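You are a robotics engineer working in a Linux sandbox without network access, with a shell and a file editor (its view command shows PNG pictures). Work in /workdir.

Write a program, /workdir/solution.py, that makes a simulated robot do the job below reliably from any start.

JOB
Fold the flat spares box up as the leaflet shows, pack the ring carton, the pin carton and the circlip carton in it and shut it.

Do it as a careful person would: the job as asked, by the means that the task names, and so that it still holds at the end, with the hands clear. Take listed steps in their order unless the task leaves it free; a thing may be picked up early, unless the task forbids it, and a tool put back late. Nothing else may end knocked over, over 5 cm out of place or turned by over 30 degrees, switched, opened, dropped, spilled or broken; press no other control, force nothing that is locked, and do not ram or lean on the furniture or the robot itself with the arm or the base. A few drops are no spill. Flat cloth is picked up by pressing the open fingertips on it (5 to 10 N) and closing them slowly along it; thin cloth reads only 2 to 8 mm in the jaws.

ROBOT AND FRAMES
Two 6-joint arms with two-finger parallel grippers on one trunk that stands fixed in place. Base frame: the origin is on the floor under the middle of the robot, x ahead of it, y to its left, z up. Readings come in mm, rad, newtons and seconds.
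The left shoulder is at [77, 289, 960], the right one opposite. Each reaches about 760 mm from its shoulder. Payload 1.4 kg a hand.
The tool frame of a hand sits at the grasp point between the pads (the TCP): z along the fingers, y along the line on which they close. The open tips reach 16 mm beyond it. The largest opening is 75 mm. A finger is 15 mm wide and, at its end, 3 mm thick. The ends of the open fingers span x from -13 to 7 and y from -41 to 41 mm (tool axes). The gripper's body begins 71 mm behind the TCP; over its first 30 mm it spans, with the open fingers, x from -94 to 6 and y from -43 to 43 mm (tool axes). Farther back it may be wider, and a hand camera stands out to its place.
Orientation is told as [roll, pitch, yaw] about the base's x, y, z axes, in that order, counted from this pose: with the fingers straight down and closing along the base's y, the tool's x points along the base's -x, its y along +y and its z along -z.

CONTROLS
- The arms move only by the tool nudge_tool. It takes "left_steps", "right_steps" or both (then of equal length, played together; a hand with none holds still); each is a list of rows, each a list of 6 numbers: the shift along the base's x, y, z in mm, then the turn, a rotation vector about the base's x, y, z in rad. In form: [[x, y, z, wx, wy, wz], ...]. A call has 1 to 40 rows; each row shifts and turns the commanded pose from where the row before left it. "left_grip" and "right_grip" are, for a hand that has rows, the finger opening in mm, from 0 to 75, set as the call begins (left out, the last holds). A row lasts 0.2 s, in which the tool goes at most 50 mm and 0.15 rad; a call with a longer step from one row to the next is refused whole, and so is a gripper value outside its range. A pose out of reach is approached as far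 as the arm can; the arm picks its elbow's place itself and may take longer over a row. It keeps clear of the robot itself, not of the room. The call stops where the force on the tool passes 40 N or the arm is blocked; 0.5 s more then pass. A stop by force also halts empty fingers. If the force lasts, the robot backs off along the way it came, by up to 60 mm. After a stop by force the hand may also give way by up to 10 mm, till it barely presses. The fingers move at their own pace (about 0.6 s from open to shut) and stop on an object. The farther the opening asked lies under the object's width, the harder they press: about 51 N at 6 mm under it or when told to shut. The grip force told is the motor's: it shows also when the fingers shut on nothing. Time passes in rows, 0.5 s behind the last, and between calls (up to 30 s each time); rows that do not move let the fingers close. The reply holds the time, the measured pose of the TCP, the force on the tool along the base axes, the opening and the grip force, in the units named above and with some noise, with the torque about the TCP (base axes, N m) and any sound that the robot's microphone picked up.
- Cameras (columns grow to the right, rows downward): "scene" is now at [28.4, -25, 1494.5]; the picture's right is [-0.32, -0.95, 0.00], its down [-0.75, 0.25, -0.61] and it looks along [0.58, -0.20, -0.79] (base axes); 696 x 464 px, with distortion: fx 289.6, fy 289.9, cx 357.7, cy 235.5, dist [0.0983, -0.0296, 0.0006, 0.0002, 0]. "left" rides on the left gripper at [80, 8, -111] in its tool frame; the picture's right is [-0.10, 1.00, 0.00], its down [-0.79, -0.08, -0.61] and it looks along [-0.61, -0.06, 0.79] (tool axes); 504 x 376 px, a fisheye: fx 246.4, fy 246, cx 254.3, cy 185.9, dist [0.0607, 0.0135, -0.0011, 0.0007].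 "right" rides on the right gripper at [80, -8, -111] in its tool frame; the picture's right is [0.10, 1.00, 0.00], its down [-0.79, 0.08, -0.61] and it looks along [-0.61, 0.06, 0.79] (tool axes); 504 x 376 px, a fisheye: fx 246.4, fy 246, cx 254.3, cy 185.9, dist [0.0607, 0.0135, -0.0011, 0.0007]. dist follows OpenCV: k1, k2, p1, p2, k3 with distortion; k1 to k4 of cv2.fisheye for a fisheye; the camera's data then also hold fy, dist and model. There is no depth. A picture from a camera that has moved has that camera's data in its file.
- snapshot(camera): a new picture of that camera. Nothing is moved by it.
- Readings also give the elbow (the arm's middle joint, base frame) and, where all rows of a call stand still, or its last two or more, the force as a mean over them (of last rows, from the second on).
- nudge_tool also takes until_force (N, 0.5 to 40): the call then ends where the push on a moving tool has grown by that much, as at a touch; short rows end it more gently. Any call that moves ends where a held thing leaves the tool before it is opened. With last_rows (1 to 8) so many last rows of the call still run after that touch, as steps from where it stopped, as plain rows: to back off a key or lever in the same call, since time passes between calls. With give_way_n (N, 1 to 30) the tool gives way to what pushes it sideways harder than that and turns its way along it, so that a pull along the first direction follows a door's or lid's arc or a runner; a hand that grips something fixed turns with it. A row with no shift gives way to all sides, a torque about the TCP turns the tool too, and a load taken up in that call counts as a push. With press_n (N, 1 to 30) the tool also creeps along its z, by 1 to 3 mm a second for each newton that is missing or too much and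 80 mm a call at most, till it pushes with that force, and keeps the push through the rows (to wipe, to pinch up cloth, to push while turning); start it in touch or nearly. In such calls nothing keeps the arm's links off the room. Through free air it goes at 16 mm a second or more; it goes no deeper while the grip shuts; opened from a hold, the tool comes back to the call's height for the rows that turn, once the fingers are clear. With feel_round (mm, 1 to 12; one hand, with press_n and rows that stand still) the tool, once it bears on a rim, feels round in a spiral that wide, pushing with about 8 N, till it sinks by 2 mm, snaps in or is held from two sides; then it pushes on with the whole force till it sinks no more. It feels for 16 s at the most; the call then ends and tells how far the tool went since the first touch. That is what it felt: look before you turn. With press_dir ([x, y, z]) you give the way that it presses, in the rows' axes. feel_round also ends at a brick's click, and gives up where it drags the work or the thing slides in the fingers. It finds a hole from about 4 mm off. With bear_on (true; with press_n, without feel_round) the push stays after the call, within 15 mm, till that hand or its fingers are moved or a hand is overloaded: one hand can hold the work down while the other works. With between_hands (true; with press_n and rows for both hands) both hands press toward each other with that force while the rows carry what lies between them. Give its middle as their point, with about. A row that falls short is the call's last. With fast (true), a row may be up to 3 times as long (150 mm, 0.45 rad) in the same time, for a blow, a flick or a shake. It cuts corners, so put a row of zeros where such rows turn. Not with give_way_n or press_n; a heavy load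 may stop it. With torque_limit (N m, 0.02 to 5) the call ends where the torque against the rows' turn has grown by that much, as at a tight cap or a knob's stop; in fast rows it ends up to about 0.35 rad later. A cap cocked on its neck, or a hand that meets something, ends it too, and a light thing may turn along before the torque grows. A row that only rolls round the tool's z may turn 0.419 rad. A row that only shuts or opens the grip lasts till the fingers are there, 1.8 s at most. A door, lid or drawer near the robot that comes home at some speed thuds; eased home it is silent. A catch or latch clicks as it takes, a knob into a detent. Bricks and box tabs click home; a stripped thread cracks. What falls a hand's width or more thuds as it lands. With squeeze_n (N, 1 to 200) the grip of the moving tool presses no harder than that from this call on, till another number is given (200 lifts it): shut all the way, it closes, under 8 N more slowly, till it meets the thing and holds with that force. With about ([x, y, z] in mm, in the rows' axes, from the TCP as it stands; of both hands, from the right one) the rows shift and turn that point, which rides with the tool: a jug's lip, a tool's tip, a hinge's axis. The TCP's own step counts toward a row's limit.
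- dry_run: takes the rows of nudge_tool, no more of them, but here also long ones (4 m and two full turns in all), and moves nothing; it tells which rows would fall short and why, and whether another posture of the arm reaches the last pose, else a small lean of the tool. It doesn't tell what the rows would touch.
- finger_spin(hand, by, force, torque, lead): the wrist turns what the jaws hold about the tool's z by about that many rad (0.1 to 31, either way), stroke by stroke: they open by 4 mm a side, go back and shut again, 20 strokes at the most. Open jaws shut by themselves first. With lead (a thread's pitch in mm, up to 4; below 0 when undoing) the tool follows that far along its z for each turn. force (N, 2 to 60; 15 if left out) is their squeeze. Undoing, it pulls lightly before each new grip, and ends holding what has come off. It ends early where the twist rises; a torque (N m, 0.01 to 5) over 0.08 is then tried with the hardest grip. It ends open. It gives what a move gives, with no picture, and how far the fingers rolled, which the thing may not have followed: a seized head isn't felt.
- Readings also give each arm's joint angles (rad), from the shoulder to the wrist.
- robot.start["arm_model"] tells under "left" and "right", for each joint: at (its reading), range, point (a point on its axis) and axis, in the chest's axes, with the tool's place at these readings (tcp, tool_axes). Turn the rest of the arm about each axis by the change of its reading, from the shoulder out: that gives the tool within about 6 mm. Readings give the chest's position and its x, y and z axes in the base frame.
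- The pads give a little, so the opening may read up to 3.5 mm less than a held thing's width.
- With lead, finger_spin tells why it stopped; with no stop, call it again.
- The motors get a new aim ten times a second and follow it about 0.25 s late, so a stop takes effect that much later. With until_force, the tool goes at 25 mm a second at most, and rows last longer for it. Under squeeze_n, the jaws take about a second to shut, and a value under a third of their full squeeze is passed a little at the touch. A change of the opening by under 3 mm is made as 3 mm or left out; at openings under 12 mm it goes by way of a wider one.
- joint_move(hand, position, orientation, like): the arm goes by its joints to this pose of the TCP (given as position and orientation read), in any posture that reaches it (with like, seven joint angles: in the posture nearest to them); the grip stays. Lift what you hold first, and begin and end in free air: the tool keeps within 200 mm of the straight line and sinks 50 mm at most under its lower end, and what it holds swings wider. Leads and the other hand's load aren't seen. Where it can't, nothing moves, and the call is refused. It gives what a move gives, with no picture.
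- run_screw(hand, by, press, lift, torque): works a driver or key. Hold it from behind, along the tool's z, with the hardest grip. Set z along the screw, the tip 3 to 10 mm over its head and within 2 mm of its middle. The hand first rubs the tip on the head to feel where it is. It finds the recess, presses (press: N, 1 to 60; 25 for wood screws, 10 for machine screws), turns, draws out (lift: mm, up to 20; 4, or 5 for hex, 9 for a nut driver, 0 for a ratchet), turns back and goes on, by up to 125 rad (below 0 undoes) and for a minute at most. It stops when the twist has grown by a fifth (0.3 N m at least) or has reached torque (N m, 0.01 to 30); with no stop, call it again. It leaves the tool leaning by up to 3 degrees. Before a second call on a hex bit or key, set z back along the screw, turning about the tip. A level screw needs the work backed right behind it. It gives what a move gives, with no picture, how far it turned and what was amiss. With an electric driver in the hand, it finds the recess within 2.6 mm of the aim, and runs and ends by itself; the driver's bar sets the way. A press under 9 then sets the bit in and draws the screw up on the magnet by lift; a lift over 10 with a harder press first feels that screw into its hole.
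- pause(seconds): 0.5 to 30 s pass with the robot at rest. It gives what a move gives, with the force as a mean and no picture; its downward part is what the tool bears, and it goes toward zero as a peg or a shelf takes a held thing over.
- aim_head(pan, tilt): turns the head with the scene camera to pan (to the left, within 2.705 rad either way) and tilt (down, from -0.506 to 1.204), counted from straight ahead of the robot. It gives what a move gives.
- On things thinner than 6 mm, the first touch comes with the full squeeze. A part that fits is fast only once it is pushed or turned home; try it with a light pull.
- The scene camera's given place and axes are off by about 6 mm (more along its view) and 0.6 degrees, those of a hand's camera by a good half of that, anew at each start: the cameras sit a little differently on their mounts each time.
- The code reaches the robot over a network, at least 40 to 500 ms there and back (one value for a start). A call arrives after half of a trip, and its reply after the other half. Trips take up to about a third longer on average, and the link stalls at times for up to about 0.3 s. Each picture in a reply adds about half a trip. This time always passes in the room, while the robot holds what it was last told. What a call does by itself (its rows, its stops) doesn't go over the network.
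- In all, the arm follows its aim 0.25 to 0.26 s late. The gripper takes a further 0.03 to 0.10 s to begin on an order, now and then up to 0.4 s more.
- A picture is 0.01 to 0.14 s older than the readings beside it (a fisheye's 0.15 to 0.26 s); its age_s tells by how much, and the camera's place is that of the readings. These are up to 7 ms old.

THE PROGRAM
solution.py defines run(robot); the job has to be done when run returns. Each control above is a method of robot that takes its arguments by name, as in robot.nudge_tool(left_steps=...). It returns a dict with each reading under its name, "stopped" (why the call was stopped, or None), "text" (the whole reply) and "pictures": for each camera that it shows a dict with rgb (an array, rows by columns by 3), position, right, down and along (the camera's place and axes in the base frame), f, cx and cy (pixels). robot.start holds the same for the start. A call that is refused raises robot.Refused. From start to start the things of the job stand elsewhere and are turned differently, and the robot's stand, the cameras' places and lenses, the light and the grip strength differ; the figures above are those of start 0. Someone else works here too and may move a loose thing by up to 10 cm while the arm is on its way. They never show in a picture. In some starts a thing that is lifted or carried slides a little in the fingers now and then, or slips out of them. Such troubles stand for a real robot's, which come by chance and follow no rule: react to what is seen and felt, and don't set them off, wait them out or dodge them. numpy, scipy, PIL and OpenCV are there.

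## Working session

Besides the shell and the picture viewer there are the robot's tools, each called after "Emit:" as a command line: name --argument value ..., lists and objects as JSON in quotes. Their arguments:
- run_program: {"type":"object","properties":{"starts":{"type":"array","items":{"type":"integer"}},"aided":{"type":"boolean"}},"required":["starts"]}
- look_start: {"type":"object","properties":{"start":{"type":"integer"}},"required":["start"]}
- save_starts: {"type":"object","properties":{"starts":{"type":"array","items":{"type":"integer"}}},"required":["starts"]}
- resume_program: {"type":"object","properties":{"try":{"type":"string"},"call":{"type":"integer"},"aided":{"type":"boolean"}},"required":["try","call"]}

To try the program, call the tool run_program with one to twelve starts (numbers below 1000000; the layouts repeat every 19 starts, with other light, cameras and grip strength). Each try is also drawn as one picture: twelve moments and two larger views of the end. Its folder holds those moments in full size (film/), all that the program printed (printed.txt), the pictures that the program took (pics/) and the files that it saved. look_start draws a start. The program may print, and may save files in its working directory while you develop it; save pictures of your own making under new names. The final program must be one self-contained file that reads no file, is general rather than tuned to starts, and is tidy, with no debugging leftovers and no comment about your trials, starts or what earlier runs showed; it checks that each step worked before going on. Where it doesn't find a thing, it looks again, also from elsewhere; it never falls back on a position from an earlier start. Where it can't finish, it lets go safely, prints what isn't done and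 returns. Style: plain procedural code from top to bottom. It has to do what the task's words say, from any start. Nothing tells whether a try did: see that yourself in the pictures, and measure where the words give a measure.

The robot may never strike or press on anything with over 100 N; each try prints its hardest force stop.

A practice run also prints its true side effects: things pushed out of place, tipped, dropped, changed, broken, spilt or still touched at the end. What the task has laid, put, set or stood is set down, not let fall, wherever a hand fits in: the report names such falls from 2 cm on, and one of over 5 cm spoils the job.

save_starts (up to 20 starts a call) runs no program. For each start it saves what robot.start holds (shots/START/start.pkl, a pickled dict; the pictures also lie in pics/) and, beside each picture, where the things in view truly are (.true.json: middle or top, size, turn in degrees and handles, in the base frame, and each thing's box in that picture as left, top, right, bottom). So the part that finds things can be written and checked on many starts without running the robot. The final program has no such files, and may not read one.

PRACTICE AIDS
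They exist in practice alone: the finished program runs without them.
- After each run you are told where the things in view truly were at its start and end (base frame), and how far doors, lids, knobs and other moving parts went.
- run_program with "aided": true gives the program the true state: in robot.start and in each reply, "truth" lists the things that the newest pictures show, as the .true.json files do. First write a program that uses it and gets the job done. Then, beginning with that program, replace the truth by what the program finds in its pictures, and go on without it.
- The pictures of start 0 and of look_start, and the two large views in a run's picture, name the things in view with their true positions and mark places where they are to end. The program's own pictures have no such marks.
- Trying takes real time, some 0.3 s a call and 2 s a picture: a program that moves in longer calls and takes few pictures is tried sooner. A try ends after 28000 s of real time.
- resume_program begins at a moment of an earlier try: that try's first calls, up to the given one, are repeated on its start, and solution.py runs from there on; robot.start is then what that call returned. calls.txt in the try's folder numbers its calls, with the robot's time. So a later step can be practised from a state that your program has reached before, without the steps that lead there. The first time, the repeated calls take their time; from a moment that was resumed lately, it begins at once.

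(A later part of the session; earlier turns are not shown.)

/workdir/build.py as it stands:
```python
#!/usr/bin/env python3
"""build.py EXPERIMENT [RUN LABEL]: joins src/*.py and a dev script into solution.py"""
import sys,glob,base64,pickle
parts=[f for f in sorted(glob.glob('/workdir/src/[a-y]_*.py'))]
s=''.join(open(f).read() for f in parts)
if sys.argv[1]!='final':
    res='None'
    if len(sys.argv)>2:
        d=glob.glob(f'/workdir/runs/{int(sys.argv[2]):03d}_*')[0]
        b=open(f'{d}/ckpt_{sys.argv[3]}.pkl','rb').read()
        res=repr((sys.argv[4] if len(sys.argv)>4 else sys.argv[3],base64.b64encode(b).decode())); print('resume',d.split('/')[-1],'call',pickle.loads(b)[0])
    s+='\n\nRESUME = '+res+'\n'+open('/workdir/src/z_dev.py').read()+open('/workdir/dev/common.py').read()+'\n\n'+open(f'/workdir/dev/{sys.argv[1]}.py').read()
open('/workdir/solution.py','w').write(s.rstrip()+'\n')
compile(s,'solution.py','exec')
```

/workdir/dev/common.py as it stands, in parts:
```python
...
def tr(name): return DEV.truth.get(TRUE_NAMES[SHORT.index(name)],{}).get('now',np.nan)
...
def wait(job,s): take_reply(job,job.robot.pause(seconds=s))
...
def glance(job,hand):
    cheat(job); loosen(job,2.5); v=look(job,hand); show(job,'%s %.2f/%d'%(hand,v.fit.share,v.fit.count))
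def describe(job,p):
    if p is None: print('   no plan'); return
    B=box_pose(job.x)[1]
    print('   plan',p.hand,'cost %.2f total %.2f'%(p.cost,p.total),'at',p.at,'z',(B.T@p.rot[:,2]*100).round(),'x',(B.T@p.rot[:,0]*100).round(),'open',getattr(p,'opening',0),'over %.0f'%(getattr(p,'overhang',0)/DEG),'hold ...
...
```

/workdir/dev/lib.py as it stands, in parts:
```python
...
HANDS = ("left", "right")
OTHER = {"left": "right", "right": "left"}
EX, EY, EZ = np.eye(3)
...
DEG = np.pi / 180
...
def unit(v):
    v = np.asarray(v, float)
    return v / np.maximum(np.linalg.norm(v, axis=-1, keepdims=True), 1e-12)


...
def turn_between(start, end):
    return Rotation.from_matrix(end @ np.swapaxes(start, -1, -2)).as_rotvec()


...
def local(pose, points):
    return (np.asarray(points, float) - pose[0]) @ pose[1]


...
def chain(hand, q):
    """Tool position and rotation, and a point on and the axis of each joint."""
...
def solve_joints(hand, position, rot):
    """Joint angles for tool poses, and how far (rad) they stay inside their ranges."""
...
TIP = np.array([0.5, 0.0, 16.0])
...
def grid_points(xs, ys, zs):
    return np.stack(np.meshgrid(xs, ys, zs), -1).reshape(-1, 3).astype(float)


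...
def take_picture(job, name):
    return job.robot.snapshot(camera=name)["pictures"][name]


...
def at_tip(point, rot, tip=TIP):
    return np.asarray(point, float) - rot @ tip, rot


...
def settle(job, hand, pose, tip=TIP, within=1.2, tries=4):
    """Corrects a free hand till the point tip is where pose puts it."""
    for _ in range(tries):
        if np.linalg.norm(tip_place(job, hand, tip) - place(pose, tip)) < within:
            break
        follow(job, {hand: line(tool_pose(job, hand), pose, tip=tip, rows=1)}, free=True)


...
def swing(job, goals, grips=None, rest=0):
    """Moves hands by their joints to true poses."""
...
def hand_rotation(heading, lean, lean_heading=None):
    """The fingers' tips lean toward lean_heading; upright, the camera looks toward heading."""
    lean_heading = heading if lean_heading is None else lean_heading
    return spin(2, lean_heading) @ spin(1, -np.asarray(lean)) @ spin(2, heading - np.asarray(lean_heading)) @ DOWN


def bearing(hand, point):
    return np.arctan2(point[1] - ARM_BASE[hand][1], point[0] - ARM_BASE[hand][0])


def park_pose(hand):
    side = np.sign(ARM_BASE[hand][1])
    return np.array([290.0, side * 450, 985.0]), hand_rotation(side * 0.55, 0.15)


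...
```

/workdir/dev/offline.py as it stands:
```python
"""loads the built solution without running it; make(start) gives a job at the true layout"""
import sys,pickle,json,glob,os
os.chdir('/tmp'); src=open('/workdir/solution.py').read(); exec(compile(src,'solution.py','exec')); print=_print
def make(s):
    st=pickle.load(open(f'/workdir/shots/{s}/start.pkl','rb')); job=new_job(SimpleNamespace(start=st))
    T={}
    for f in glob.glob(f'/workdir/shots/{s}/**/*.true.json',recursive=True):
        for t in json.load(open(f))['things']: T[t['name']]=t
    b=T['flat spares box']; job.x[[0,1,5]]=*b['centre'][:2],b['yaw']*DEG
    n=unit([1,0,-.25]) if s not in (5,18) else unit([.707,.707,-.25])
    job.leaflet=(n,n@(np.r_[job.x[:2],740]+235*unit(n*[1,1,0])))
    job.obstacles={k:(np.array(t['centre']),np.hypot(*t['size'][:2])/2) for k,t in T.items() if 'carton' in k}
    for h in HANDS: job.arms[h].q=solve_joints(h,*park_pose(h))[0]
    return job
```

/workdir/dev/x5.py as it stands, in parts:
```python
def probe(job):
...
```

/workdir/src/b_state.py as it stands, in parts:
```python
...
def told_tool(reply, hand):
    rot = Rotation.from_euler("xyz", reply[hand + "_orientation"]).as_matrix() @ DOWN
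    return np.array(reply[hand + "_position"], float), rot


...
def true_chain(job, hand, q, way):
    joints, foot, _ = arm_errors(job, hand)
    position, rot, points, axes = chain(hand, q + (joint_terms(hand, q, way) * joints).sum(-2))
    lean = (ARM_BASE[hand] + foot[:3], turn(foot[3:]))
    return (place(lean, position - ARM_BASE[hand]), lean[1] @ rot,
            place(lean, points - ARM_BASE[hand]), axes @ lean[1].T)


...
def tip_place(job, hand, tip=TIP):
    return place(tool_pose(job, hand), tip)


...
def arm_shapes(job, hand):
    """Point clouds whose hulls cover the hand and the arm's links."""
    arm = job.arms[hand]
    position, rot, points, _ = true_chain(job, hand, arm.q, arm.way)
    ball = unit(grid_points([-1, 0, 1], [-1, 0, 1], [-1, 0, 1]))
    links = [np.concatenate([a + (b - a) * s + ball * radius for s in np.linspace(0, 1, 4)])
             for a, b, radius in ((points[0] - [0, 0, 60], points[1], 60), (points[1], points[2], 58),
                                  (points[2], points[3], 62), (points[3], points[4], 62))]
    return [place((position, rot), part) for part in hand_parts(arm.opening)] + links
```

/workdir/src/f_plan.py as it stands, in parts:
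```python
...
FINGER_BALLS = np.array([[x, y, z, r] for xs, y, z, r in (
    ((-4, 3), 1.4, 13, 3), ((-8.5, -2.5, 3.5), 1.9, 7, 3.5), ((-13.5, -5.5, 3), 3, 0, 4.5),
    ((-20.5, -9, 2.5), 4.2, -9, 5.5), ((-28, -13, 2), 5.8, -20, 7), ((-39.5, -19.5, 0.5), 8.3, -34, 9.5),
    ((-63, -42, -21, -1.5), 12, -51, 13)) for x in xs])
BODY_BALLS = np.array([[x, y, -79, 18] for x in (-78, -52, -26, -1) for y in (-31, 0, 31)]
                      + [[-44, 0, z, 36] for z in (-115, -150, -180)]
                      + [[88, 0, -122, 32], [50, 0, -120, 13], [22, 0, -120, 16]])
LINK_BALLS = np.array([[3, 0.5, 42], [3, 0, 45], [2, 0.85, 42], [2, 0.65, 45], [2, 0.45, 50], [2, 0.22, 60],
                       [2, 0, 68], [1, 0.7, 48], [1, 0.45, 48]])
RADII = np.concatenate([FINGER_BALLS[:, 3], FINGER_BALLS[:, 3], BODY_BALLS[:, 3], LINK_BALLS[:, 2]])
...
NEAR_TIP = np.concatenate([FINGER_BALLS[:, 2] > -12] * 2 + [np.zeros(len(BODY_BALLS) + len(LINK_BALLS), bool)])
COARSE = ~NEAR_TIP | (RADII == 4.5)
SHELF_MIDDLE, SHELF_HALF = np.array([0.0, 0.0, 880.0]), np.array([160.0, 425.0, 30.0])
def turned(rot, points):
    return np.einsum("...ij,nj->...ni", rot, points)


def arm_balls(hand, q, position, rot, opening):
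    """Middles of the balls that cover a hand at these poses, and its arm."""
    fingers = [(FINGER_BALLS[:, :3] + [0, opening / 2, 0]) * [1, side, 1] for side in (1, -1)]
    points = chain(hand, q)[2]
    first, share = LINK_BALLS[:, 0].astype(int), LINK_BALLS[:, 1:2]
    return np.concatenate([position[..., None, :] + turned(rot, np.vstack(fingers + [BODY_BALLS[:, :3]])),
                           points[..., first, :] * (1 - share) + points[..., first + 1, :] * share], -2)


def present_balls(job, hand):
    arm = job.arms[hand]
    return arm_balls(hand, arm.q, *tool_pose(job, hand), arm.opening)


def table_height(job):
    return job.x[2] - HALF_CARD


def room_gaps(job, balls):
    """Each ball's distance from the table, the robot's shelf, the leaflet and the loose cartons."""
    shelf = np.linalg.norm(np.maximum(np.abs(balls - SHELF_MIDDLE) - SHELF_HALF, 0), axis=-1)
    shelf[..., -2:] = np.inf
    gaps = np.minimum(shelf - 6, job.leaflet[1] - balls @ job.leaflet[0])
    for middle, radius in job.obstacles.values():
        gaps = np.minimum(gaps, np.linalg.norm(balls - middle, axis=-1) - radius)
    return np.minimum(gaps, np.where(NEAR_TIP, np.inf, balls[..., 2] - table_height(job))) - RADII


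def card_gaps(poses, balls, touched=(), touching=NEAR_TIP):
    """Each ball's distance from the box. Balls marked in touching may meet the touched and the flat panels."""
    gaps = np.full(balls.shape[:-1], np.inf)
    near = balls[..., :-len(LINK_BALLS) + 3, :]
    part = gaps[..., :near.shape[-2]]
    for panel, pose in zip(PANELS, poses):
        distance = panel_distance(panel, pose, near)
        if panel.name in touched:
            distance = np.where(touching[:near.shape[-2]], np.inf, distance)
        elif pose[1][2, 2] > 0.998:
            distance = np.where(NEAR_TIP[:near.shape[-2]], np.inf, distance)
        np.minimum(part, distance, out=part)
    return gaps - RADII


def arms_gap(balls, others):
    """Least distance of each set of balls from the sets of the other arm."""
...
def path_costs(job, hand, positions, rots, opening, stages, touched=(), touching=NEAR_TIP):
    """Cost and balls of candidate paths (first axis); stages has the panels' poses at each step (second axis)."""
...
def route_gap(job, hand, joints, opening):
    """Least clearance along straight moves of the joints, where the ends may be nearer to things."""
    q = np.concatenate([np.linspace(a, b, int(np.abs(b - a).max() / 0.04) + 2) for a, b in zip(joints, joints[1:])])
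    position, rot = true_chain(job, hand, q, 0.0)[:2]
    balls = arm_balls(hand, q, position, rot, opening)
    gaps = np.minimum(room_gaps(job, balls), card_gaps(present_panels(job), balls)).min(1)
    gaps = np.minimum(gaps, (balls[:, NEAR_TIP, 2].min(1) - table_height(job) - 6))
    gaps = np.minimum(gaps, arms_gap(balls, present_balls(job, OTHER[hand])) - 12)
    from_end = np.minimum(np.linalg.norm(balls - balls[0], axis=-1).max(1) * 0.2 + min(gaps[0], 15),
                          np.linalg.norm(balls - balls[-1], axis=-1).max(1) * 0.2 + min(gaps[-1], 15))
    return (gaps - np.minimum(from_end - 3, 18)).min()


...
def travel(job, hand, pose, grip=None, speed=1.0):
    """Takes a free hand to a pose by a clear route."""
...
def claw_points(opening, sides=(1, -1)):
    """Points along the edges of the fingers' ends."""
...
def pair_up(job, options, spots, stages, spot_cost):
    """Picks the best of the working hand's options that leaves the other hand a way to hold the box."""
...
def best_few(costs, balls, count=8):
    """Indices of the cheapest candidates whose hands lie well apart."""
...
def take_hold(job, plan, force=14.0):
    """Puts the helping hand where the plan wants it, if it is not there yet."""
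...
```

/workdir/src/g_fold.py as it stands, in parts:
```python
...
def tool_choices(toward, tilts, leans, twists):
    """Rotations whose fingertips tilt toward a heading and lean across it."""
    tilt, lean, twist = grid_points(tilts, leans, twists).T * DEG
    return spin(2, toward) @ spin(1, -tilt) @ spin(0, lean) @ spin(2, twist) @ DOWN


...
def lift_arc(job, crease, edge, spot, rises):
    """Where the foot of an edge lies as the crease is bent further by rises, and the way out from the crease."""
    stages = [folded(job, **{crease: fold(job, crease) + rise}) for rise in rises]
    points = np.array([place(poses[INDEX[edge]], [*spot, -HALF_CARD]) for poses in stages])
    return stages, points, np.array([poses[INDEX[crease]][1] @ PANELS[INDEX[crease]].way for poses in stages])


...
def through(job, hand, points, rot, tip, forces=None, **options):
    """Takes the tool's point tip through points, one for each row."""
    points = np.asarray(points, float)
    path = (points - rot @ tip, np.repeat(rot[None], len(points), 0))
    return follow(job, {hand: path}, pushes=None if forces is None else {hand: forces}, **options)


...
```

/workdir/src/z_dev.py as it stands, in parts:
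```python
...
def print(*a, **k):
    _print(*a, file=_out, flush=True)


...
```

```bash
cd /workdir; python3 - <<'E'
s=open('src/f_plan.py').read()
s=s.replace("""LINK_BALLS = np.array([[3, 0.5, 42], [3, 0, 45], [2, 0.85, 42], [2, 0.65, 45], [2, 0.45, 50], [2, 0.22, 60],
                       [2, 0, 68], [1, 0.7, 48], [1, 0.45, 48]])""","""# Rows: the joint at which a link begins, a share of its length, the radius, and a shift along the wrist's axis.
LINK_BALLS = np.array([[3, 1, 32, 85], [3, 1, 33, 45], [3, 0.5, 42, 0], [3, 0, 45, 0], [2, 0.85, 42, 0],
                       [2, 0.65, 45, 0], [2, 0.45, 50, 0], [2, 0.22, 60, 0], [2, 0, 68, 0], [1, 0.7, 48, 0],
                       [1, 0.45, 48, 0]])""")
s=s.replace("""    points = chain(hand, q)[2]
    first, share = LINK_BALLS[:, 0].astype(int), LINK_BALLS[:, 1:2]
    return np.concatenate([position[..., None, :] + turned(rot, np.vstack(fingers + [BODY_BALLS[:, :3]])),
                           points[..., first, :] * (1 - share) + points[..., first + 1, :] * share], -2)
""","""    points, axes = chain(hand, q)[2:]
    first, share = LINK_BALLS[:, 0].astype(int), LINK_BALLS[:, 1:2]
    links = points[..., first, :] * (1 - share) + points[..., first + 1, :] * share + axes[..., 4:5, :] * LINK_BALLS[:, 3:]
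    return np.concatenate([position[..., None, :] + turned(rot, np.vstack(fingers + [BODY_BALLS[:, :3]])), links], -2)
""")
s=s.replace("near = balls[..., :-len(LINK_BALLS) + 3, :]","near = balls[..., :-len(LINK_BALLS) + 5, :]")
s=s.replace("""    gaps = np.minimum(gaps, arms_gap(balls, present_balls(job, OTHER[hand])) - 12)
""","""    other = job.arms[OTHER[hand]]
    aimed = arm_balls(OTHER[hand], other.aim, *chain(OTHER[hand], other.aim)[:2], other.opening)
    gaps = np.minimum(gaps, arms_gap(balls, np.array([present_balls(job, OTHER[hand]), aimed])) - 12)
""")
open('src/f_plan.py','w').write(s)
s=open('src/b_state.py').read()
s=s.replace("position, rot, points, _ = true_chain(job, hand, arm.q, arm.way)\n    ball","position, rot, points, axes = true_chain(job, hand, arm.q, arm.way)\n    ball")
s=s.replace("(points[2], points[3], 62), (points[3], points[4], 62))]","(points[2], points[3], 62), (points[3], points[4], 62),\n                                  (points[4], points[4] + 80 * axes[4], 38))]")
open('src/b_state.py','w').write(s)
E
./build.py x4; cat > /tmp/t5.py <<'E'
exec(open('/workdir/dev/offline.py').read())
import re
out=pickle.load(open('/workdir/runs/017_start4/probe.pkl','rb'))
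def balls(h,q): return arm_balls(h,q,*chain(h,q)[:2],0)
def sh(b):
    s=np.linalg.norm(np.maximum(np.abs(b-SHELF_MIDDLE)-SHELF_HALF,0),axis=-1)-RADII; s[-2:]=999; return s
st=[];ok=[]
for first,q1,q2,r in out:
    second=OTHER[first]
    m=re.search(r"row (\d+): the arm would meet the robot's body; short by ([\d.]+)",r['text'])
    if m and int(m[1])>8:
        k=int(m[1])-8; step=np.linalg.norm(chain(second,q2[k])[0]-chain(second,q2[k-1])[0]); f=min(float(m[2])/step,1)
        b=balls(second,q2[k]+f*(q2[k-1]-q2[k])); s=sh(b); st.append((round(s.min()),int(s.argmin()),b[s.argmin()].round().tolist()))
    elif 'every' in r['text']:
        for h,q in ((first,q1),(second,q2[-1])):
            b=balls(h,q); s=sh(b); ok.append((round(s.min()),int(s.argmin()),b[s.argmin()].round().tolist()))
print(sorted(st)); print(sorted(ok)[:10])
log,views=pickle.load(open('/workdir/runs/016_start4/log.pkl','rb')); r=log[-1][3]; a=views[-1][4]
E
python3 /tmp/t5.py; ./build.py x4 16 sides
```

```text
[(-32, 57, [143.0, 196.0, 875.0]), (-31, 56, [149.0, 215.0, 915.0]), (-28, 57, [164.0, 111.0, 882.0]), (-25, 57, [167.0, 59.0, 880.0]), (-23, 57, [169.0, 44.0, 852.0]), (-21, 55, [170.0, 69.0, 921.0]), (-15, 57, [177.0, 57.0, 860.0]), (-14, 57, [178.0, 105.0, 862.0]), (-13, 57, [179.0, 67.0, 861.0]), (-12, 57, [180.0, 50.0, 865.0]), (-5, 44, [173.0, 63.0, 864.0]), (-4, 57, [188.0, 175.0, 860.0]), (13, 57, [178.0, 56.0, 809.0]), (132, 57, [247.0, 345.0, 1048.0])]
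[(-32, 57, [106.0, 20.0, 891.0]), (-32, 57, [138.0, 70.0, 903.0]), (-32, 57, [138.0, 138.0, 900.0]), (-32, 57, [140.0, -2.0, 877.0]), (-32, 57, [152.0, -95.0, 881.0]), (-32, 57, [156.0, 253.0, 899.0]), (-31, 57, [137.0, -20.0, 911.0]), (-29, 57, [88.0, 29.0, 913.0]), (-27, 57, [79.0, -79.0, 915.0]), (-21, 57, [115.0, -89.0, 921.0])]
resume 016_start4 call 21
```

```bash
cd /workdir; python3 - <<'E'
s=open('src/f_plan.py').read()
s=s.replace("""    for middle, radius in job.obstacles.values():
        gaps = np.minimum(gaps, np.linalg.norm(balls - middle, axis=-1) - radius)
""","""    for middle, radius in job.obstacles.values():
        gaps = np.minimum(gaps, np.linalg.norm(balls - middle, axis=-1) - radius)
    own_arm = np.linalg.norm(balls[..., -6:, :] - balls[..., CAMERA_BALL, None, :], axis=-1) - RADII[-6:]
    gaps[..., CAMERA_BALL] = np.minimum(gaps[..., CAMERA_BALL], own_arm.min(-1, initial=999))
""")
s=s.replace("COARSE = ~NEAR_TIP","CAMERA_BALL = 2 * len(FINGER_BALLS) + len(BODY_BALLS) - 3\nCOARSE = ~NEAR_TIP")
open('src/f_plan.py','w').write(s)
E
./build.py x4 16 sides
```

```text
resume 016_start4 call 21
```

Emit:
resume_program --try "016_start4" --call 21 --aided true

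```text
start 4: the program ran to its end; ended at 62 s after 3 calls; force stops 0; side effects: kit box is still touched; picture: runs/018_start4/film.png
truly, at the start (base frame, mm): flat spares box middle [372.0, 136.0, 741.0], turned 2.0 degrees; ring carton middle [448.0, -132.0, 749.0], turned 167.0 degrees; flat spares box inside top [372.0, 137.0, 743.0], turned 2.0 degrees; pin carton middle [535.0, -189.0, 750.0], turned -83.0 degrees; circlip carton middle [525.0, -75.0, 749.0], turned -74.0 degrees; flat spares box left side middle [251.0, 132.0, 741.0], turned to 0.0 degrees (shut 90.0, open 0.0); flat spares box left front ear middle [255.0, 34.0, 741.0], turned to -0.0 degrees (shut 90.0, open 0.0); flat spares box front wall middle [375.0, 40.0, 741.0], turned to -0.0 degrees (shut 90.0, open 0.0); flat spares box wall top middle [376.0, 13.0, 741.0], turned to -0.0 degrees (shut 90.0, open 0.0); flat spares box inner wall middle [377.0, -14.0, 741.0], turned to -0.0 degrees (shut 90.0, open 0.0); flat spares box left back ear middle [248.0, 227.0, 741.0], turned to 0.0 degrees (shut 90.0, open 0.0); flat spares box back wall middle [369.0, 231.0, 741.0], turned to -0.0 degrees (shut 90.0, open 0.0); flat spares box right side middle [492.0, 140.0, 741.0], turned to 0.0 degrees (shut 90.0, open 0.0); flat spares box right front ear middle [496.0, 42.0, 741.0], turned to -0.0 degrees (shut 90.0, open 0.0); flat spares box right back ear middle [489.0, 235.0, 741.0], turned to 0.0 degrees (shut 90.0, open 0.0); flat spares box left lid wing middle [255.0, 321.0, 741.0], turned to 0.0 degrees (shut 90.0, open 0.0)
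truly, at the end (base frame, mm): flat spares box middle [372.0, 136.0, 741.0], turned 2.0 degrees; ring carton middle [448.0, -132.0, 749.0], turned 167.0 degrees; flat spares box inside top [372.0, 137.0, 743.0], turned 2.0 degrees; pin carton middle [535.0, -189.0, 750.0], turned -83.0 degrees; circlip carton middle [525.0, -75.0, 749.0], turned -74.0 degrees; flat spares box left side middle [251.0, 132.0, 742.0], turned to -0.0 degrees (shut 90.0, open 0.0); flat spares box right front ear middle [496.0, 42.0, 741.0], turned to 0.0 degrees (shut 90.0, open 0.0); flat spares box right side middle [492.0, 140.0, 741.0], turned to 0.0 degrees (shut 90.0, open 0.0); flat spares box left front ear middle [255.0, 34.0, 741.0], turned to 0.0 degrees (shut 90.0, open 0.0); flat spares box front wall middle [375.0, 40.0, 741.0], turned to 0.0 degrees (shut 90.0, open 0.0); flat spares box wall top middle [376.0, 13.0, 742.0], turned to -0.0 degrees (shut 90.0, open 0.0); flat spares box inner wall middle [377.0, -14.0, 742.0], turned to -0.0 degrees (shut 90.0, open 0.0); flat spares box left back ear middle [248.0, 227.0, 742.0], turned to -0.0 degrees (shut 90.0, open 0.0); flat spares box right back ear middle [489.0, 235.0, 741.0], turned to 0.0 degrees (shut 90.0, open 0.0); flat spares box back wall middle [369.0, 231.0, 741.0], turned to 0.0 degrees (shut 90.0, open 0.0); flat spares box left lid wing middle [255.0, 321.0, 742.0], turned to -0.0 degrees (shut 90.0, open 0.0)
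truly, parts that move: flat spares box left side turns from 90 (shut) to 0 (open) degrees: 0 at the start, 0 to 0 on the way, -0 at the end; flat spares box left front ear turns from 90 (shut) to 0 (open) degrees: -0 at the start, -0 to -0 on the way, 0 at the end; flat spares box front wall turns from 90 (shut) to 0 (open) degrees: -0 at the start, -0 to -0 on the way, 0 at the end; flat spares box wall top turns from 90 (shut) to 0 (open) degrees: -0 at the start, -0 to -0 on the way, -0 at the end; flat spares box inner wall turns from 90 (shut) to 0 (open) degrees: -0 at the start, -0 to -0 on the way, -0 at the end; flat spares box left back ear turns from 90 (shut) to 0 (open) degrees: 0 at the start, 0 to 0 on the way, -0 at the end; flat spares box back wall turns from 90 (shut) to 0 (open) degrees: -0 at the start, -0 to -0 on the way, 0 at the end; flat spares box right side turns from 90 (shut) to 0 (open) degrees: 0 at the start, 0 to 0 on the way, 0 at the end
```

```bash
cd /workdir; ./p
```

```text
/workdir/runs/018_start4
--- sides at call 21, clock 46
   plan left cost 0.91 total 1.33 at [-144.6  -40. ] z [-11. -50. -86.] x [ -6.  87. -50.] open 0 over 17 hold [ 70. -45.] [  5.  45. -89.]
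   cpu 2.2
   [24] left hand out of reach, approached as far as the arm can: row 25 (row 25: the arm would meet the robot's body; short by 9.0 mm and 0.035 rad)
Traceback (most recent call last):
  File "solution.py", line 1543, in run
    step(job)
    ~~~~^^^^^
  File "solution.py", line 1581, in sides
    lift_edge(job,p); glance(job,p.hand)
    ~~~~~~~~~^^^^^^^
  File "solution.py", line 1315, in lift_edge
    travel(job, hand, at_tip(points[0] + 12 * ways[0] + 20 * EZ, rot, tip), plan.opening)
    ~~~~~~^^^^^^^^^^^^^^^^^^^^^^^^^^^^^^^^^^^^^^^^^^^^^^^^^^^^^^^^^^^^^^^^^^^^^^^^^^^^^^^
  File "solution.py", line 1102, in travel
    raise Failed(f"the {hand} hand met something on its way")
<run_path>.Failed: the left hand met something on its way
```

```bash
cd /workdir; cat > /tmp/t2.py <<'E'
exec(open('/workdir/dev/offline.py').read())
log,views=pickle.load(open('/workdir/runs/018_start4/log.pkl','rb'))
c,n,kw,r=log[-1]
h='left';t=told_tool(r,h); q=solve_joints(h,*t)[0]; b=arm_balls(h,q,*t,0); print(h,q*57.3,t)
s=np.linalg.norm(np.maximum(np.abs(b-SHELF_MIDDLE)-SHELF_HALF,0),axis=-1)-RADII
for i in np.argsort(s)[:6]: print(i,s[i].round(),b[i],RADII[i])
print(b[57], np.linalg.norm(b[-9:]-b[57],axis=1)-RADII[-9:]-32, chain(h,q)[2])
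E
python3 /tmp/t2.py
```

```text
left [-41.2  13.8 143.4   9.4 -22.6 -37.8] (array([225.6, 103.2, 774.3]), array([[-0.2,  1. , -0.1],
       [ 0.9,  0.1, -0.4],
       [-0.4, -0.2, -0.9]]))
51 25.0 [202.6 132.8 850.4] 18.0
48 29.0 [206.7 110.4 860.7] 18.0
57 30.0 [222.3 234.5 847.7] 32.0
45 33.0 [211.   87.1 871.4] 18.0
42 37.0 [215.3  63.8 882.1] 18.0
54 47.0 [243.4 113.1 895.7] 36.0
[222.3 234.5 847.7] [ 87.5 111.4 135.7 167.4 201.9 240.9 282.2 234.2 182.4] [[  60.   300.   960. ]
 [  75.   286.8  960. ]
 [ 122.3  245.4 1216.4]
 [ 235.3  146.4 1013.8]
 [ 248.2  135.1  941.8]
 [ 248.2  135.1  941.8]]
```

View /workdir/runs/018_start4/film/11_62s.png

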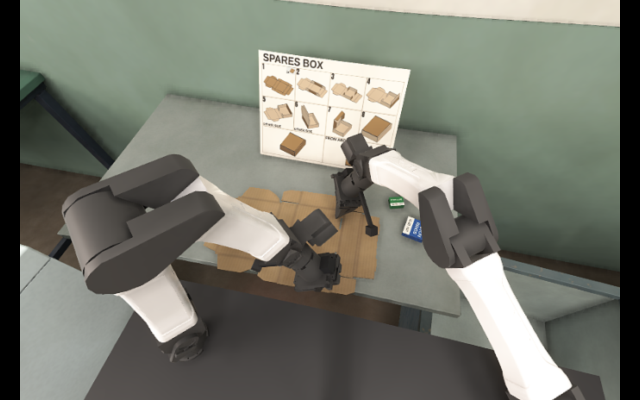

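```bash
cd /workdir; cat > dev/x5.py <<'E'
def probe(job):
    rng=np.random.default_rng(2); out=[]
    def rows(h,q):
        p,r=chain(h,q)[:2]
        return np.hstack([np.diff(p,axis=0),turn_between(r[:-1],r[1:])])
    for opening in (0,60):
        swing(job, {hand: park_pose(hand) for hand in HANDS}, {hand: opening for hand in HANDS},rest=5)
        home={h:solve_joints(h,*told_tool(job.reply,h))[0] for h in HANDS}
        n=0
        while n<(260 if opening==0 else 140):
            h=HANDS[n%2]; s=1 if h=='left' else -1
            a=np.array([150,s*rng.uniform(-100,200),rng.uniform(742,830)]); t=bearing(h,a+[70,0,0])
            rot=hand_rotation(t+rng.uniform(-2,2),rng.uniform(0,.7),rng.uniform(-3.2,3.2))
            pts=a+np.linspace(200,0,33)[:,None]*EX
            q,room=solve_joints(h,pts-rot@TIP,np.repeat(rot[None],33,0))
            if room.min()<.03: continue
            r=job.robot._r.dry_run(**{h+'_steps':rows(h,np.vstack([np.linspace(home[h],q[0],9)[:-1],q])).round(5).tolist()})
            out.append((h,opening,q,r['text'])); n+=1
    pickle.dump(out,open('probe.pkl','wb'))
DEV_STEPS=[('probe',probe)]
E
./build.py x5
```

```text
(no output)
```

Emit:
run_program --starts '[4]' --aided true

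```text
start 4: the program ran to its end; ended at 40 s after 402 calls; force stops 0; side effects: none; picture: runs/019_start4/film.png
truly, at the start (base frame, mm): flat spares box middle [372.0, 136.0, 741.0], turned 2.0 degrees; ring carton middle [448.0, -132.0, 749.0], turned 167.0 degrees; flat spares box inside top [372.0, 137.0, 743.0], turned 2.0 degrees; pin carton middle [535.0, -189.0, 750.0], turned -83.0 degrees; circlip carton middle [525.0, -75.0, 749.0], turned -74.0 degrees; flat spares box left side middle [251.0, 132.0, 741.0], turned to 0.0 degrees (shut 90.0, open 0.0); flat spares box left front ear middle [255.0, 34.0, 741.0], turned to -0.0 degrees (shut 90.0, open 0.0); flat spares box front wall middle [375.0, 40.0, 741.0], turned to -0.0 degrees (shut 90.0, open 0.0); flat spares box wall top middle [376.0, 13.0, 741.0], turned to -0.0 degrees (shut 90.0, open 0.0); flat spares box inner wall middle [377.0, -14.0, 741.0], turned to -0.0 degrees (shut 90.0, open 0.0); flat spares box left back ear middle [248.0, 227.0, 741.0], turned to 0.0 degrees (shut 90.0, open 0.0); flat spares box back wall middle [369.0, 231.0, 741.0], turned to -0.0 degrees (shut 90.0, open 0.0); flat spares box right side middle [492.0, 140.0, 741.0], turned to 0.0 degrees (shut 90.0, open 0.0); flat spares box right front ear middle [496.0, 42.0, 741.0], turned to -0.0 degrees (shut 90.0, open 0.0); flat spares box right back ear middle [489.0, 235.0, 741.0], turned to 0.0 degrees (shut 90.0, open 0.0); flat spares box left lid wing middle [255.0, 321.0, 741.0], turned to 0.0 degrees (shut 90.0, open 0.0)
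truly, at the end (base frame, mm): flat spares box middle [372.0, 136.0, 741.0], turned 2.0 degrees; ring carton middle [448.0, -132.0, 749.0], turned 167.0 degrees; flat spares box inside top [372.0, 137.0, 743.0], turned 2.0 degrees; pin carton middle [535.0, -189.0, 750.0], turned -83.0 degrees; circlip carton middle [525.0, -75.0, 749.0], turned -74.0 degrees; flat spares box lid flap middle [363.0, 408.0, 741.0], turned to 0.0 degrees (shut 90.0, open 0.0); flat spares box left lid wing middle [255.0, 321.0, 741.0], turned to 0.0 degrees (shut 90.0, open 0.0); flat spares box lid middle [365.0, 322.0, 741.0], turned to -0.0 degrees (shut 90.0, open 0.0); flat spares box right lid wing middle [475.0, 328.0, 741.0], turned to 0.0 degrees (shut 90.0, open 0.0); flat spares box left back ear middle [248.0, 227.0, 741.0], turned to 0.0 degrees (shut 90.0, open 0.0); flat spares box back wall middle [369.0, 231.0, 741.0], turned to -0.0 degrees (shut 90.0, open 0.0); flat spares box right back ear middle [489.0, 235.0, 741.0], turned to 0.0 degrees (shut 90.0, open 0.0); flat spares box left side middle [251.0, 132.0, 741.0], turned to 0.0 degrees (shut 90.0, open 0.0)
truly, parts that move: flat spares box left side turns from 90 (shut) to 0 (open) degrees: 0 at the start, 0 to 0 on the way, 0 at the end; flat spares box left front ear turns from 90 (shut) to 0 (open) degrees: -0 at the start, -0 to -0 on the way, -0 at the end; flat spares box front wall turns from 90 (shut) to 0 (open) degrees: -0 at the start, -0 to -0 on the way, -0 at the end; flat spares box wall top turns from 90 (shut) to 0 (open) degrees: -0 at the start, -0 to -0 on the way, -0 at the end; flat spares box inner wall turns from 90 (shut) to 0 (open) degrees: -0 at the start, -0 to -0 on the way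, -0 at the end; flat spares box left back ear turns from 90 (shut) to 0 (open) degrees: 0 at the start, 0 to 0 on the way, 0 at the end; flat spares box back wall turns from 90 (shut) to 0 (open) degrees: -0 at the start, -0 to -0 on the way, -0 at the end; flat spares box right side turns from 90 (shut) to 0 (open) degrees: 0 at the start, 0 to 0 on the way, 0 at the end
```

```bash
cd /workdir; ./p; cat > /tmp/t5.py <<'E'
exec(open('/workdir/dev/offline.py').read())
import re
out=pickle.load(open(sorted(glob.glob('/workdir/runs/*/probe.pkl'))[-1],'rb'))
def sh(b):
    s=np.linalg.norm(np.maximum(np.abs(b-SHELF_MIDDLE)-SHELF_HALF,0),axis=-1)-RADII; s[-2:]=999; return s
st=[]
for h,o,q,text in out:
    m=re.search(r"row (\d+): the arm would meet the robot's body; short by ([\d.]+)",text)
    if m and int(m[1])>8:
        k=int(m[1])-8; f=min(float(m[2])/6.25,1); qq=q[k]+f*(q[k-1]-q[k]); P=chain(h,qq)[:2]
        b=arm_balls(h,qq,*P,o); s=sh(b); i=s.argmin(); near=np.clip(b[i],SHELF_MIDDLE-SHELF_HALF,SHELF_MIDDLE+SHELF_HALF)
        st.append((round(s.min()),o,int(i),near.round().astype(int).tolist(),local(P,near).round().astype(int).tolist()))
print(len(st)); 
for x in sorted(st,reverse=True)[:45]: print(x)
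print(np.percentile([x[0] for x in st],[5,25,50,75,90]))
E
python3 /tmp/t5.py
```

```text
/workdir/runs/019_start4
--- probe at call 0, clock 0
--- end at call 2, clock 28
398
(24, 60, 45, [160, 22, 850], [-51, -69, -95])
(20, 60, 44, [160, 49, 850], [-102, 58, -89])
(17, 60, 57, [160, -212, 910], [113, 13, -83])
(17, 0, 48, [160, 134, 850], [-25, -62, -96])
(16, 0, 56, [160, -45, 900], [-73, -43, -185])
(15, 0, 44, [160, 36, 850], [-76, 49, -107])
(14, 60, 44, [160, -40, 880], [-103, 50, -77])
(13, 60, 55, [160, 134, 904], [-47, -49, -155])
(13, 60, 44, [160, -74, 869], [-104, 48, -77])
(13, 60, 44, [160, -81, 869], [-82, 61, -84])
(13, 60, 44, [160, -93, 850], [-81, 62, -85])
(13, 60, 44, [160, -95, 850], [-96, 56, -85])
(12, 60, 44, [160, 31, 850], [-99, 52, -83])
(11, 60, 42, [160, 79, 868], [-92, -55, -74])
(11, 60, 42, [160, -124, 850], [-80, -56, -92])
(11, 60, 17, [160, 29, 850], [-64, 64, -60])
(10, 60, 44, [160, 55, 870], [-102, 45, -80])
(10, 60, 44, [160, -104, 874], [-102, 46, -79])
(10, 60, 42, [160, 65, 850], [-98, -47, -90])
(10, 60, 16, [160, -101, 857], [13, 52, -29])
(9, 60, 44, [160, -11, 860], [-102, 43, -83])
(9, 0, 53, [160, -132, 885], [7, 53, -65])
(8, 60, 57, [160, -102, 910], [100, -16, -88])
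(8, 60, 42, [160, 70, 872], [-94, -52, -78])
(8, 60, 34, [160, -112, 850], [17, -38, -20])
(8, 0, 10, [160, -164, 850], [16, 4, -11])
(7, 60, 44, [160, -50, 864], [-101, 40, -83])
(7, 60, 41, [160, 98, 850], [-1, -57, -64])
(7, 60, 38, [160, -77, 850], [-66, -59, -61])
(7, 60, 37, [160, -166, 857], [17, -41, -31])
(6, 60, 53, [160, -122, 876], [14, 48, -82])
(6, 60, 42, [160, 96, 874], [-99, -43, -78])
(6, 60, 42, [160, -9, 871], [-91, -52, -81])
(6, 0, 55, [160, 110, 910], [-64, -36, -157])
(6, 0, 51, [160, -139, 907], [18, -44, -71])
(6, 0, 42, [160, 100, 850], [-94, -28, -97])
(6, 0, 31, [160, -156, 850], [6, -15, -6])
(6, 0, 10, [160, -21, 850], [11, 11, -5])
(5, 60, 57, [160, -63, 870], [104, 31, -110])
(5, 60, 53, [160, -168, 910], [17, 45, -76])
(5, 60, 42, [160, -90, 860], [-97, -43, -80])
(4, 60, 42, [160, 10, 858], [-99, -37, -77])
(4, 0, 57, [160, 34, 850], [78, -12, -154])
(4, 0, 53, [160, 44, 910], [6, 37, -59])
(4, 0, 51, [160, 10, 910], [19, -35, -70])
[-32. -25. -16.  -5.   5.]
```

```bash
cd /workdir; sed -i 's/SHELF_MIDDLE, SHELF_HALF = .*/SHELF_MIDDLE, SHELF_HALF = np.array([0.0, 0.0, 870.0]), np.array([168.0, 425.0, 40.0])/' src/f_plan.py; ./build.py x4 16 sides
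```

```text
resume 016_start4 call 21
```

Emit:
resume_program --try "016_start4" --call 21 --aided true

```text
start 4: the program ran to its end; ended at 188 s after 62 calls; force stops 0; side effects: kit box is still touched; picture: runs/020_start4/film.png
truly, at the start (base frame, mm): flat spares box middle [372.0, 136.0, 741.0], turned 2.0 degrees; ring carton middle [448.0, -132.0, 749.0], turned 167.0 degrees; flat spares box inside top [372.0, 137.0, 743.0], turned 2.0 degrees; pin carton middle [535.0, -189.0, 750.0], turned -83.0 degrees; circlip carton middle [525.0, -75.0, 749.0], turned -74.0 degrees; flat spares box left side middle [251.0, 132.0, 741.0], turned to 0.0 degrees (shut 90.0, open 0.0); flat spares box left front ear middle [255.0, 34.0, 741.0], turned to -0.0 degrees (shut 90.0, open 0.0); flat spares box front wall middle [375.0, 40.0, 741.0], turned to -0.0 degrees (shut 90.0, open 0.0); flat spares box wall top middle [376.0, 13.0, 741.0], turned to -0.0 degrees (shut 90.0, open 0.0); flat spares box inner wall middle [377.0, -14.0, 741.0], turned to -0.0 degrees (shut 90.0, open 0.0); flat spares box left back ear middle [248.0, 227.0, 741.0], turned to 0.0 degrees (shut 90.0, open 0.0); flat spares box back wall middle [369.0, 231.0, 741.0], turned to -0.0 degrees (shut 90.0, open 0.0); flat spares box right side middle [492.0, 140.0, 741.0], turned to 0.0 degrees (shut 90.0, open 0.0); flat spares box right front ear middle [496.0, 42.0, 741.0], turned to -0.0 degrees (shut 90.0, open 0.0); flat spares box right back ear middle [489.0, 235.0, 741.0], turned to 0.0 degrees (shut 90.0, open 0.0); flat spares box left lid wing middle [255.0, 321.0, 741.0], turned to 0.0 degrees (shut 90.0, open 0.0)
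truly, at the end (base frame, mm): flat spares box middle [380.0, 136.0, 741.0], turned 1.0 degrees; ring carton middle [448.0, -132.0, 749.0], turned 167.0 degrees; flat spares box inside top [380.0, 138.0, 743.0], turned 1.0 degrees; pin carton middle [535.0, -189.0, 750.0], turned -83.0 degrees; circlip carton middle [525.0, -75.0, 749.0], turned -74.0 degrees; flat spares box left front ear middle [260.0, 37.0, 742.0], turned to 0.0 degrees (shut 90.0, open 0.0); flat spares box right side middle [498.0, 138.0, 753.0], turned to 27.6 degrees (shut 90.0, open 0.0); flat spares box left side middle [259.0, 135.0, 742.0], turned to 0.2 degrees (shut 90.0, open 0.0); flat spares box front wall middle [381.0, 41.0, 742.0], turned to 0.1 degrees (shut 90.0, open 0.0); flat spares box right front ear middle [499.0, 40.0, 753.0], turned to 0.0 degrees (shut 90.0, open 0.0); flat spares box wall top middle [381.0, 13.0, 742.0], turned to -0.0 degrees (shut 90.0, open 0.0); flat spares box inner wall middle [382.0, -14.0, 742.0], turned to -0.0 degrees (shut 90.0, open 0.0); flat spares box right back ear middle [496.0, 233.0, 753.0], turned to 0.0 degrees (shut 90.0, open 0.0); flat spares box left back ear middle [258.0, 230.0, 742.0], turned to 0.0 degrees (shut 90.0, open 0.0); flat spares box back wall middle [379.0, 232.0, 741.0], turned to 0.0 degrees (shut 90.0, open 0.0); leaflet middle [722.0, 171.0, 873.0], turned -91.0 degrees
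truly, parts that move: flat spares box left side turns from 90 (shut) to 0 (open) degrees: 0 at the start, 0 to 0.9 on the way, 0.2 at the end; flat spares box left front ear turns from 90 (shut) to 0 (open) degrees: -0 at the start, -0 to 0.1 on the way, 0 at the end; flat spares box front wall turns from 90 (shut) to 0 (open) degrees: -0 at the start, -0 to 0.1 on the way, 0.1 at the end; flat spares box wall top turns from 90 (shut) to 0 (open) degrees: -0 at the start, -0 to -0 on the way, -0 at the end; flat spares box inner wall turns from 90 (shut) to 0 (open) degrees: -0 at the start, -0 to -0 on the way, -0 at the end; flat spares box left back ear turns from 90 (shut) to 0 (open) degrees: 0 at the start, 0 to 0 on the way, 0 at the end; flat spares box back wall turns from 90 (shut) to 0 (open) degrees: -0 at the start, -0 to -0 on the way, 0 at the end; flat spares box right side turns from 90 (shut) to 0 (open) degrees: 0 at the start, 0 to 58.8 on the way, 27.6 at the end
```

```bash
cd /workdir; ./p
```

```text
/workdir/runs/020_start4
--- sides at call 21, clock 46
   plan left cost 1.07 total 1.68 at [-144.6  -40. ] z [-23. -26. -94.] x [ -6.  97. -25.] open 0 over 21 hold [ 70. -45.] [ -5.  67. -74.]
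   cpu 2.1
  25 left 1.00/58   box 377 126 743.7 y0.6 (372 136 741 y2 t0)
      contact left out -5.9 up -1.8
      lifted side- miss radial -16.3 tang 22.2 
  30 left 1.00/83   box 380 128 743.8 y2.3 (377 135 741 y3 t0)
   plan left cost 1.06 total 1.37 at [-144.6    0. ] z [-23. -26. -94.] x [ -6.  97. -25.] open 0 over 21 hold [ 70. -45.] [0. 0. 0.]
   cpu 2.0
  32 left 0.96/51   box 384 129 743.0 y2.1 (377 135 741 y3 t0)
      contact left out -2.9 up -1.6
      lifted side- miss radial -17.1 tang 24.0 s+ 1
  37 left 0.92/65   box 381 130 742.7 y1.4 (378 136 741 y2 t0) s+ 1/1
   plan left cost 1.04 total 1.36 at [-144.6    0. ] z [-23. -26. -94.] x [ -6.  97. -25.] open 0 over 21 hold [ 70. -45.] [0. 0. 0.]
   cpu 2.1
  39 left 0.98/55   box 385 130 742.2 y1.2 (378 136 741 y2 t0) s+ 1/1
      contact left out -2.4 up -1.8
      lifted side- miss radial -16.9 tang 24.6 s+ 1
  44 left 0.96/66   box 382 131 742.0 y0.6 (380 137 741 y1 t0) s+ 1/1
   plan left cost 0.24 total 0.32 at [-144.6  -40. ] z [-21. -47. -86.] x [-11.  88. -46.] open 0 over 0 hold [ 70. -45.] [0. 0. 0.]
   cpu 4.2
  46 left 0.97/78   box 386 129 741.9 y0.2 (380 137 741 y1 t0) fe- 1/0 s+ 1/1
      stroke side- left short -10.9 miss [14.9 -2.8 -1.7] force 3.2 s+ 1
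      held s+ 1
  51 left 1.00/83   box 383 130 741.9 y0.5 (380 137 741 y1 t0) s+ 1/1
   plan left cost 0.50 total 0.95 at [144.6  40. ] z [ 12. -26. -96.] x [  3.  97. -26.] open 0 over 15 hold [-35.  45.] [ 24.  31. -92.]
   cpu 1.1
  57 left 0.97/76   box 387 128 742.6 y-0.7 (380 137 741 y1 t0) s- 1/0 s+ 1/1
      contact left out -5.4 up 1.7
      lifted side+ miss radial -26.6 tang 18.4 s+ 7
  62 left 0.96/82   box 388 129 742.3 y0.1 (379 137 741 y1 t0) s- 3/0 fe- 1/0 s+ 6/7
   plan left cost 0.31 total 0.31 at [144.6  40. ] z [ 12.  -0. -99.] x [  -0. -100.    0.] open 0 over 9 hold [-35.  45.] [0. 0. 0.]
   cpu 0.9
  65 left 0.98/59   box 389 129 742.3 y-0.6 (380 137 741 y1 t0) s+ 7/7
      contact left out -5.4 up -4.0
      lifted side+ miss radial -2.3 tang 2.0 s+ 59
  71 left 0.95/57   box 390 130 742.3 y-0.2 (380 137 741 y1 t0) s+ 27/27
   plan left cost 0.13 total 0.66 at [144.6 -40. ] z [  0. -24. -97.] x [ 50.  84. -21.] open 0 over 0 hold [-70. -45.] [ 32.  42. -85.]
   cpu 5.3
  77 left 0.84/45   box 391 130 742.4 y-0.1 (379 136 741 y1 t0) s+ 27/27
      stroke side+ left short -23.6 miss [-21.2   6.2 -13.1] force 3.2 s+ 28
      held s+ 28
  83 left 0.86/44   box 390 130 742.3 y-0.2 (380 136 741 y1 t0) s- 3/0 s+ 27/28
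--- end at call 83, clock 188
```

```bash
cd /workdir; cat > dev/x6.py <<'E'
FLOOR=grid_points([-70,-35,0,35,70],[-45,0,45],[1.5])
def contact2(rots,opening,inward):
    P=claw_points(opening); points=turned(rots,P)
    h=points[...,2]-points[...,2].min(1,keepdims=True); lead=points@inward
    low=P[points[...,2].argmin(1)]; side=np.sign(low[:,1]+1e-9)
    same=(np.sign(P[None,:,1]+1e-9)==side[:,None])|(opening==0)
    other=np.where(same,np.inf,h).min(1)
    front=np.stack([np.where((h<=k)&same,lead,-np.inf).max(1) for k in (0.9,3.0,7.0)],1)
    over=np.arctan(np.maximum((front[:,1]-front[:,0])/2.1,(front[:,2]-front[:,1])/4))
    pick=np.where((h<=3)&same,lead,-np.inf).argmax(1); rows=np.arange(len(rots))
    tips=np.einsum("nji,nj->ni",rots,points[rows,pick]-h[rows,pick,None]*EZ)
    padface=-side*(rots[:,:,1]@inward)
    return tips,over,other,padface,rots[:,:,0]@inward
def trials(job):
    job.leaflet=(unit([1,0,-.25]),unit([1,0,-.25])@[job.x[0]+290,0,740])
    name='side+'; spot=np.array([144.6,30]); hand='left'; rise=11*DEG
    ch=tool_choices(np.pi+job.x[5],np.arange(-35,15,3),np.arange(-45,46,7.5),np.arange(0,360,15))
    cases=[('back',0,8),('back',0,14),('back',0,20),('+x',0,10),('+x',0,16),('+x',0,22),('pad',50,0),('pad',50,8),('pad',50,16),('corner',50,10),('corner',50,18),('corner',50,26),('+x open',50,16),('+x open',50,24)]
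    for kind,opening,want in cases:
        stages,points,ways=lift_arc(job,name,name,spot,[0,0,rise]); points[0]+=12*ways[0]+20*EZ
        tips,over,other,pad,xf=contact2(ch,opening,-ways[0])
        keep={'back':np.abs(pad)>.8,'+x':xf>.8,'pad':pad>.8,'corner':(pad>.4)&(pad<.7),'+x open':(pad>0)&(pad<.25)&(xf>0)}[kind]&(np.abs(over/DEG-want)<2.5)&(other>8)
        if not keep.any(): print(kind,want,'none'); continue
        rots=np.repeat(ch[keep,None],3,1); pos=points-np.einsum("nkij,nj->nki",rots,tips[keep])
        costs,balls=path_costs(job,hand,pos,rots,opening,stages,[name]); costs+=.6*(1+rots[:,0,2,2])
        opts=[SimpleNamespace(hand=hand,cost=costs[i],balls=balls[i],rot=rots[i,0],tip=tips[keep][i],opening=opening,at=spot,overhang=over[keep][i],pad=pad[keep][i]) for i in best_few(costs,balls,5)]
        p=pair_up(job,opts,FLOOR,stages[1:],lambda held,o:(np.abs(held[:,1]-30)/90)**2+(held[:,0]+70)**2/3000)
        if p is None or p.total>6: print(kind,want,'no plan'); continue
        print(kind,want,'pad %.2f'%p.pad); describe(job,p)
        take_hold(job,p,16); rot,tip=p.rot,p.tip; thrust=7
        travel(job,hand,at_tip(points[0],rot,tip),opening); glance(job,hand)
        rises=rise*np.array([0,.3,.65,1]); _,points,ways=lift_arc(job,name,name,spot,rises)
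        out=unit(ways[0]*[1,1,0]); foot=np.r_[points[0,:2],table_height(job)]
        settle(job,hand,at_tip(foot+9*out+9*EZ,rot,tip),tip,2.5,2)
        through(job,hand,[foot+a*out+b*EZ for a,b in ((9,4),(9,0),(9,0),(5,0),(1,0),(0,0),(0,0))],rot,tip,[-a*out-b*EZ for a,b in ((0,0),(0,1),(0,3),(1,3),(2,3),(thrust/2,3),(thrust,2))],rest=1)
        miss=tip_place(job,hand,tip)-points[0]
        ups=unit(np.cross(np.cross(ways,EZ),ways)); F=2.6*np.minimum(rises/.2,1)[:,None]*ups-thrust*ways
        through(job,hand,points[1:]+miss*[1,1,0],rot,tip,F[1:],rest=1)
        m2=tip_place(job,hand,tip)-points[0]; take_picture(job,hand); a1=tr('s+')
        wait(job,2); take_picture(job,hand)
        print('   ==> %s %d: contact out %.1f up %.1f; lifted out %.1f up %.1f angle %.1f later %.1f'%(kind,want,miss@out,miss[2],m2@out,m2[2],a1,tr('s+')))
        here=tip_place(job,hand,tip)
        through(job,hand,[here+5*EZ+s*(foot+14*out-here)*[1,1,0] for s in (.1,.5,1)]+[foot+14*out+25*EZ],rot,tip,free=True)
DEV_STEPS=[('survey',survey),('sides',trials)]
E
./build.py x6 16 sides
```

```text
resume 016_start4 call 21
```

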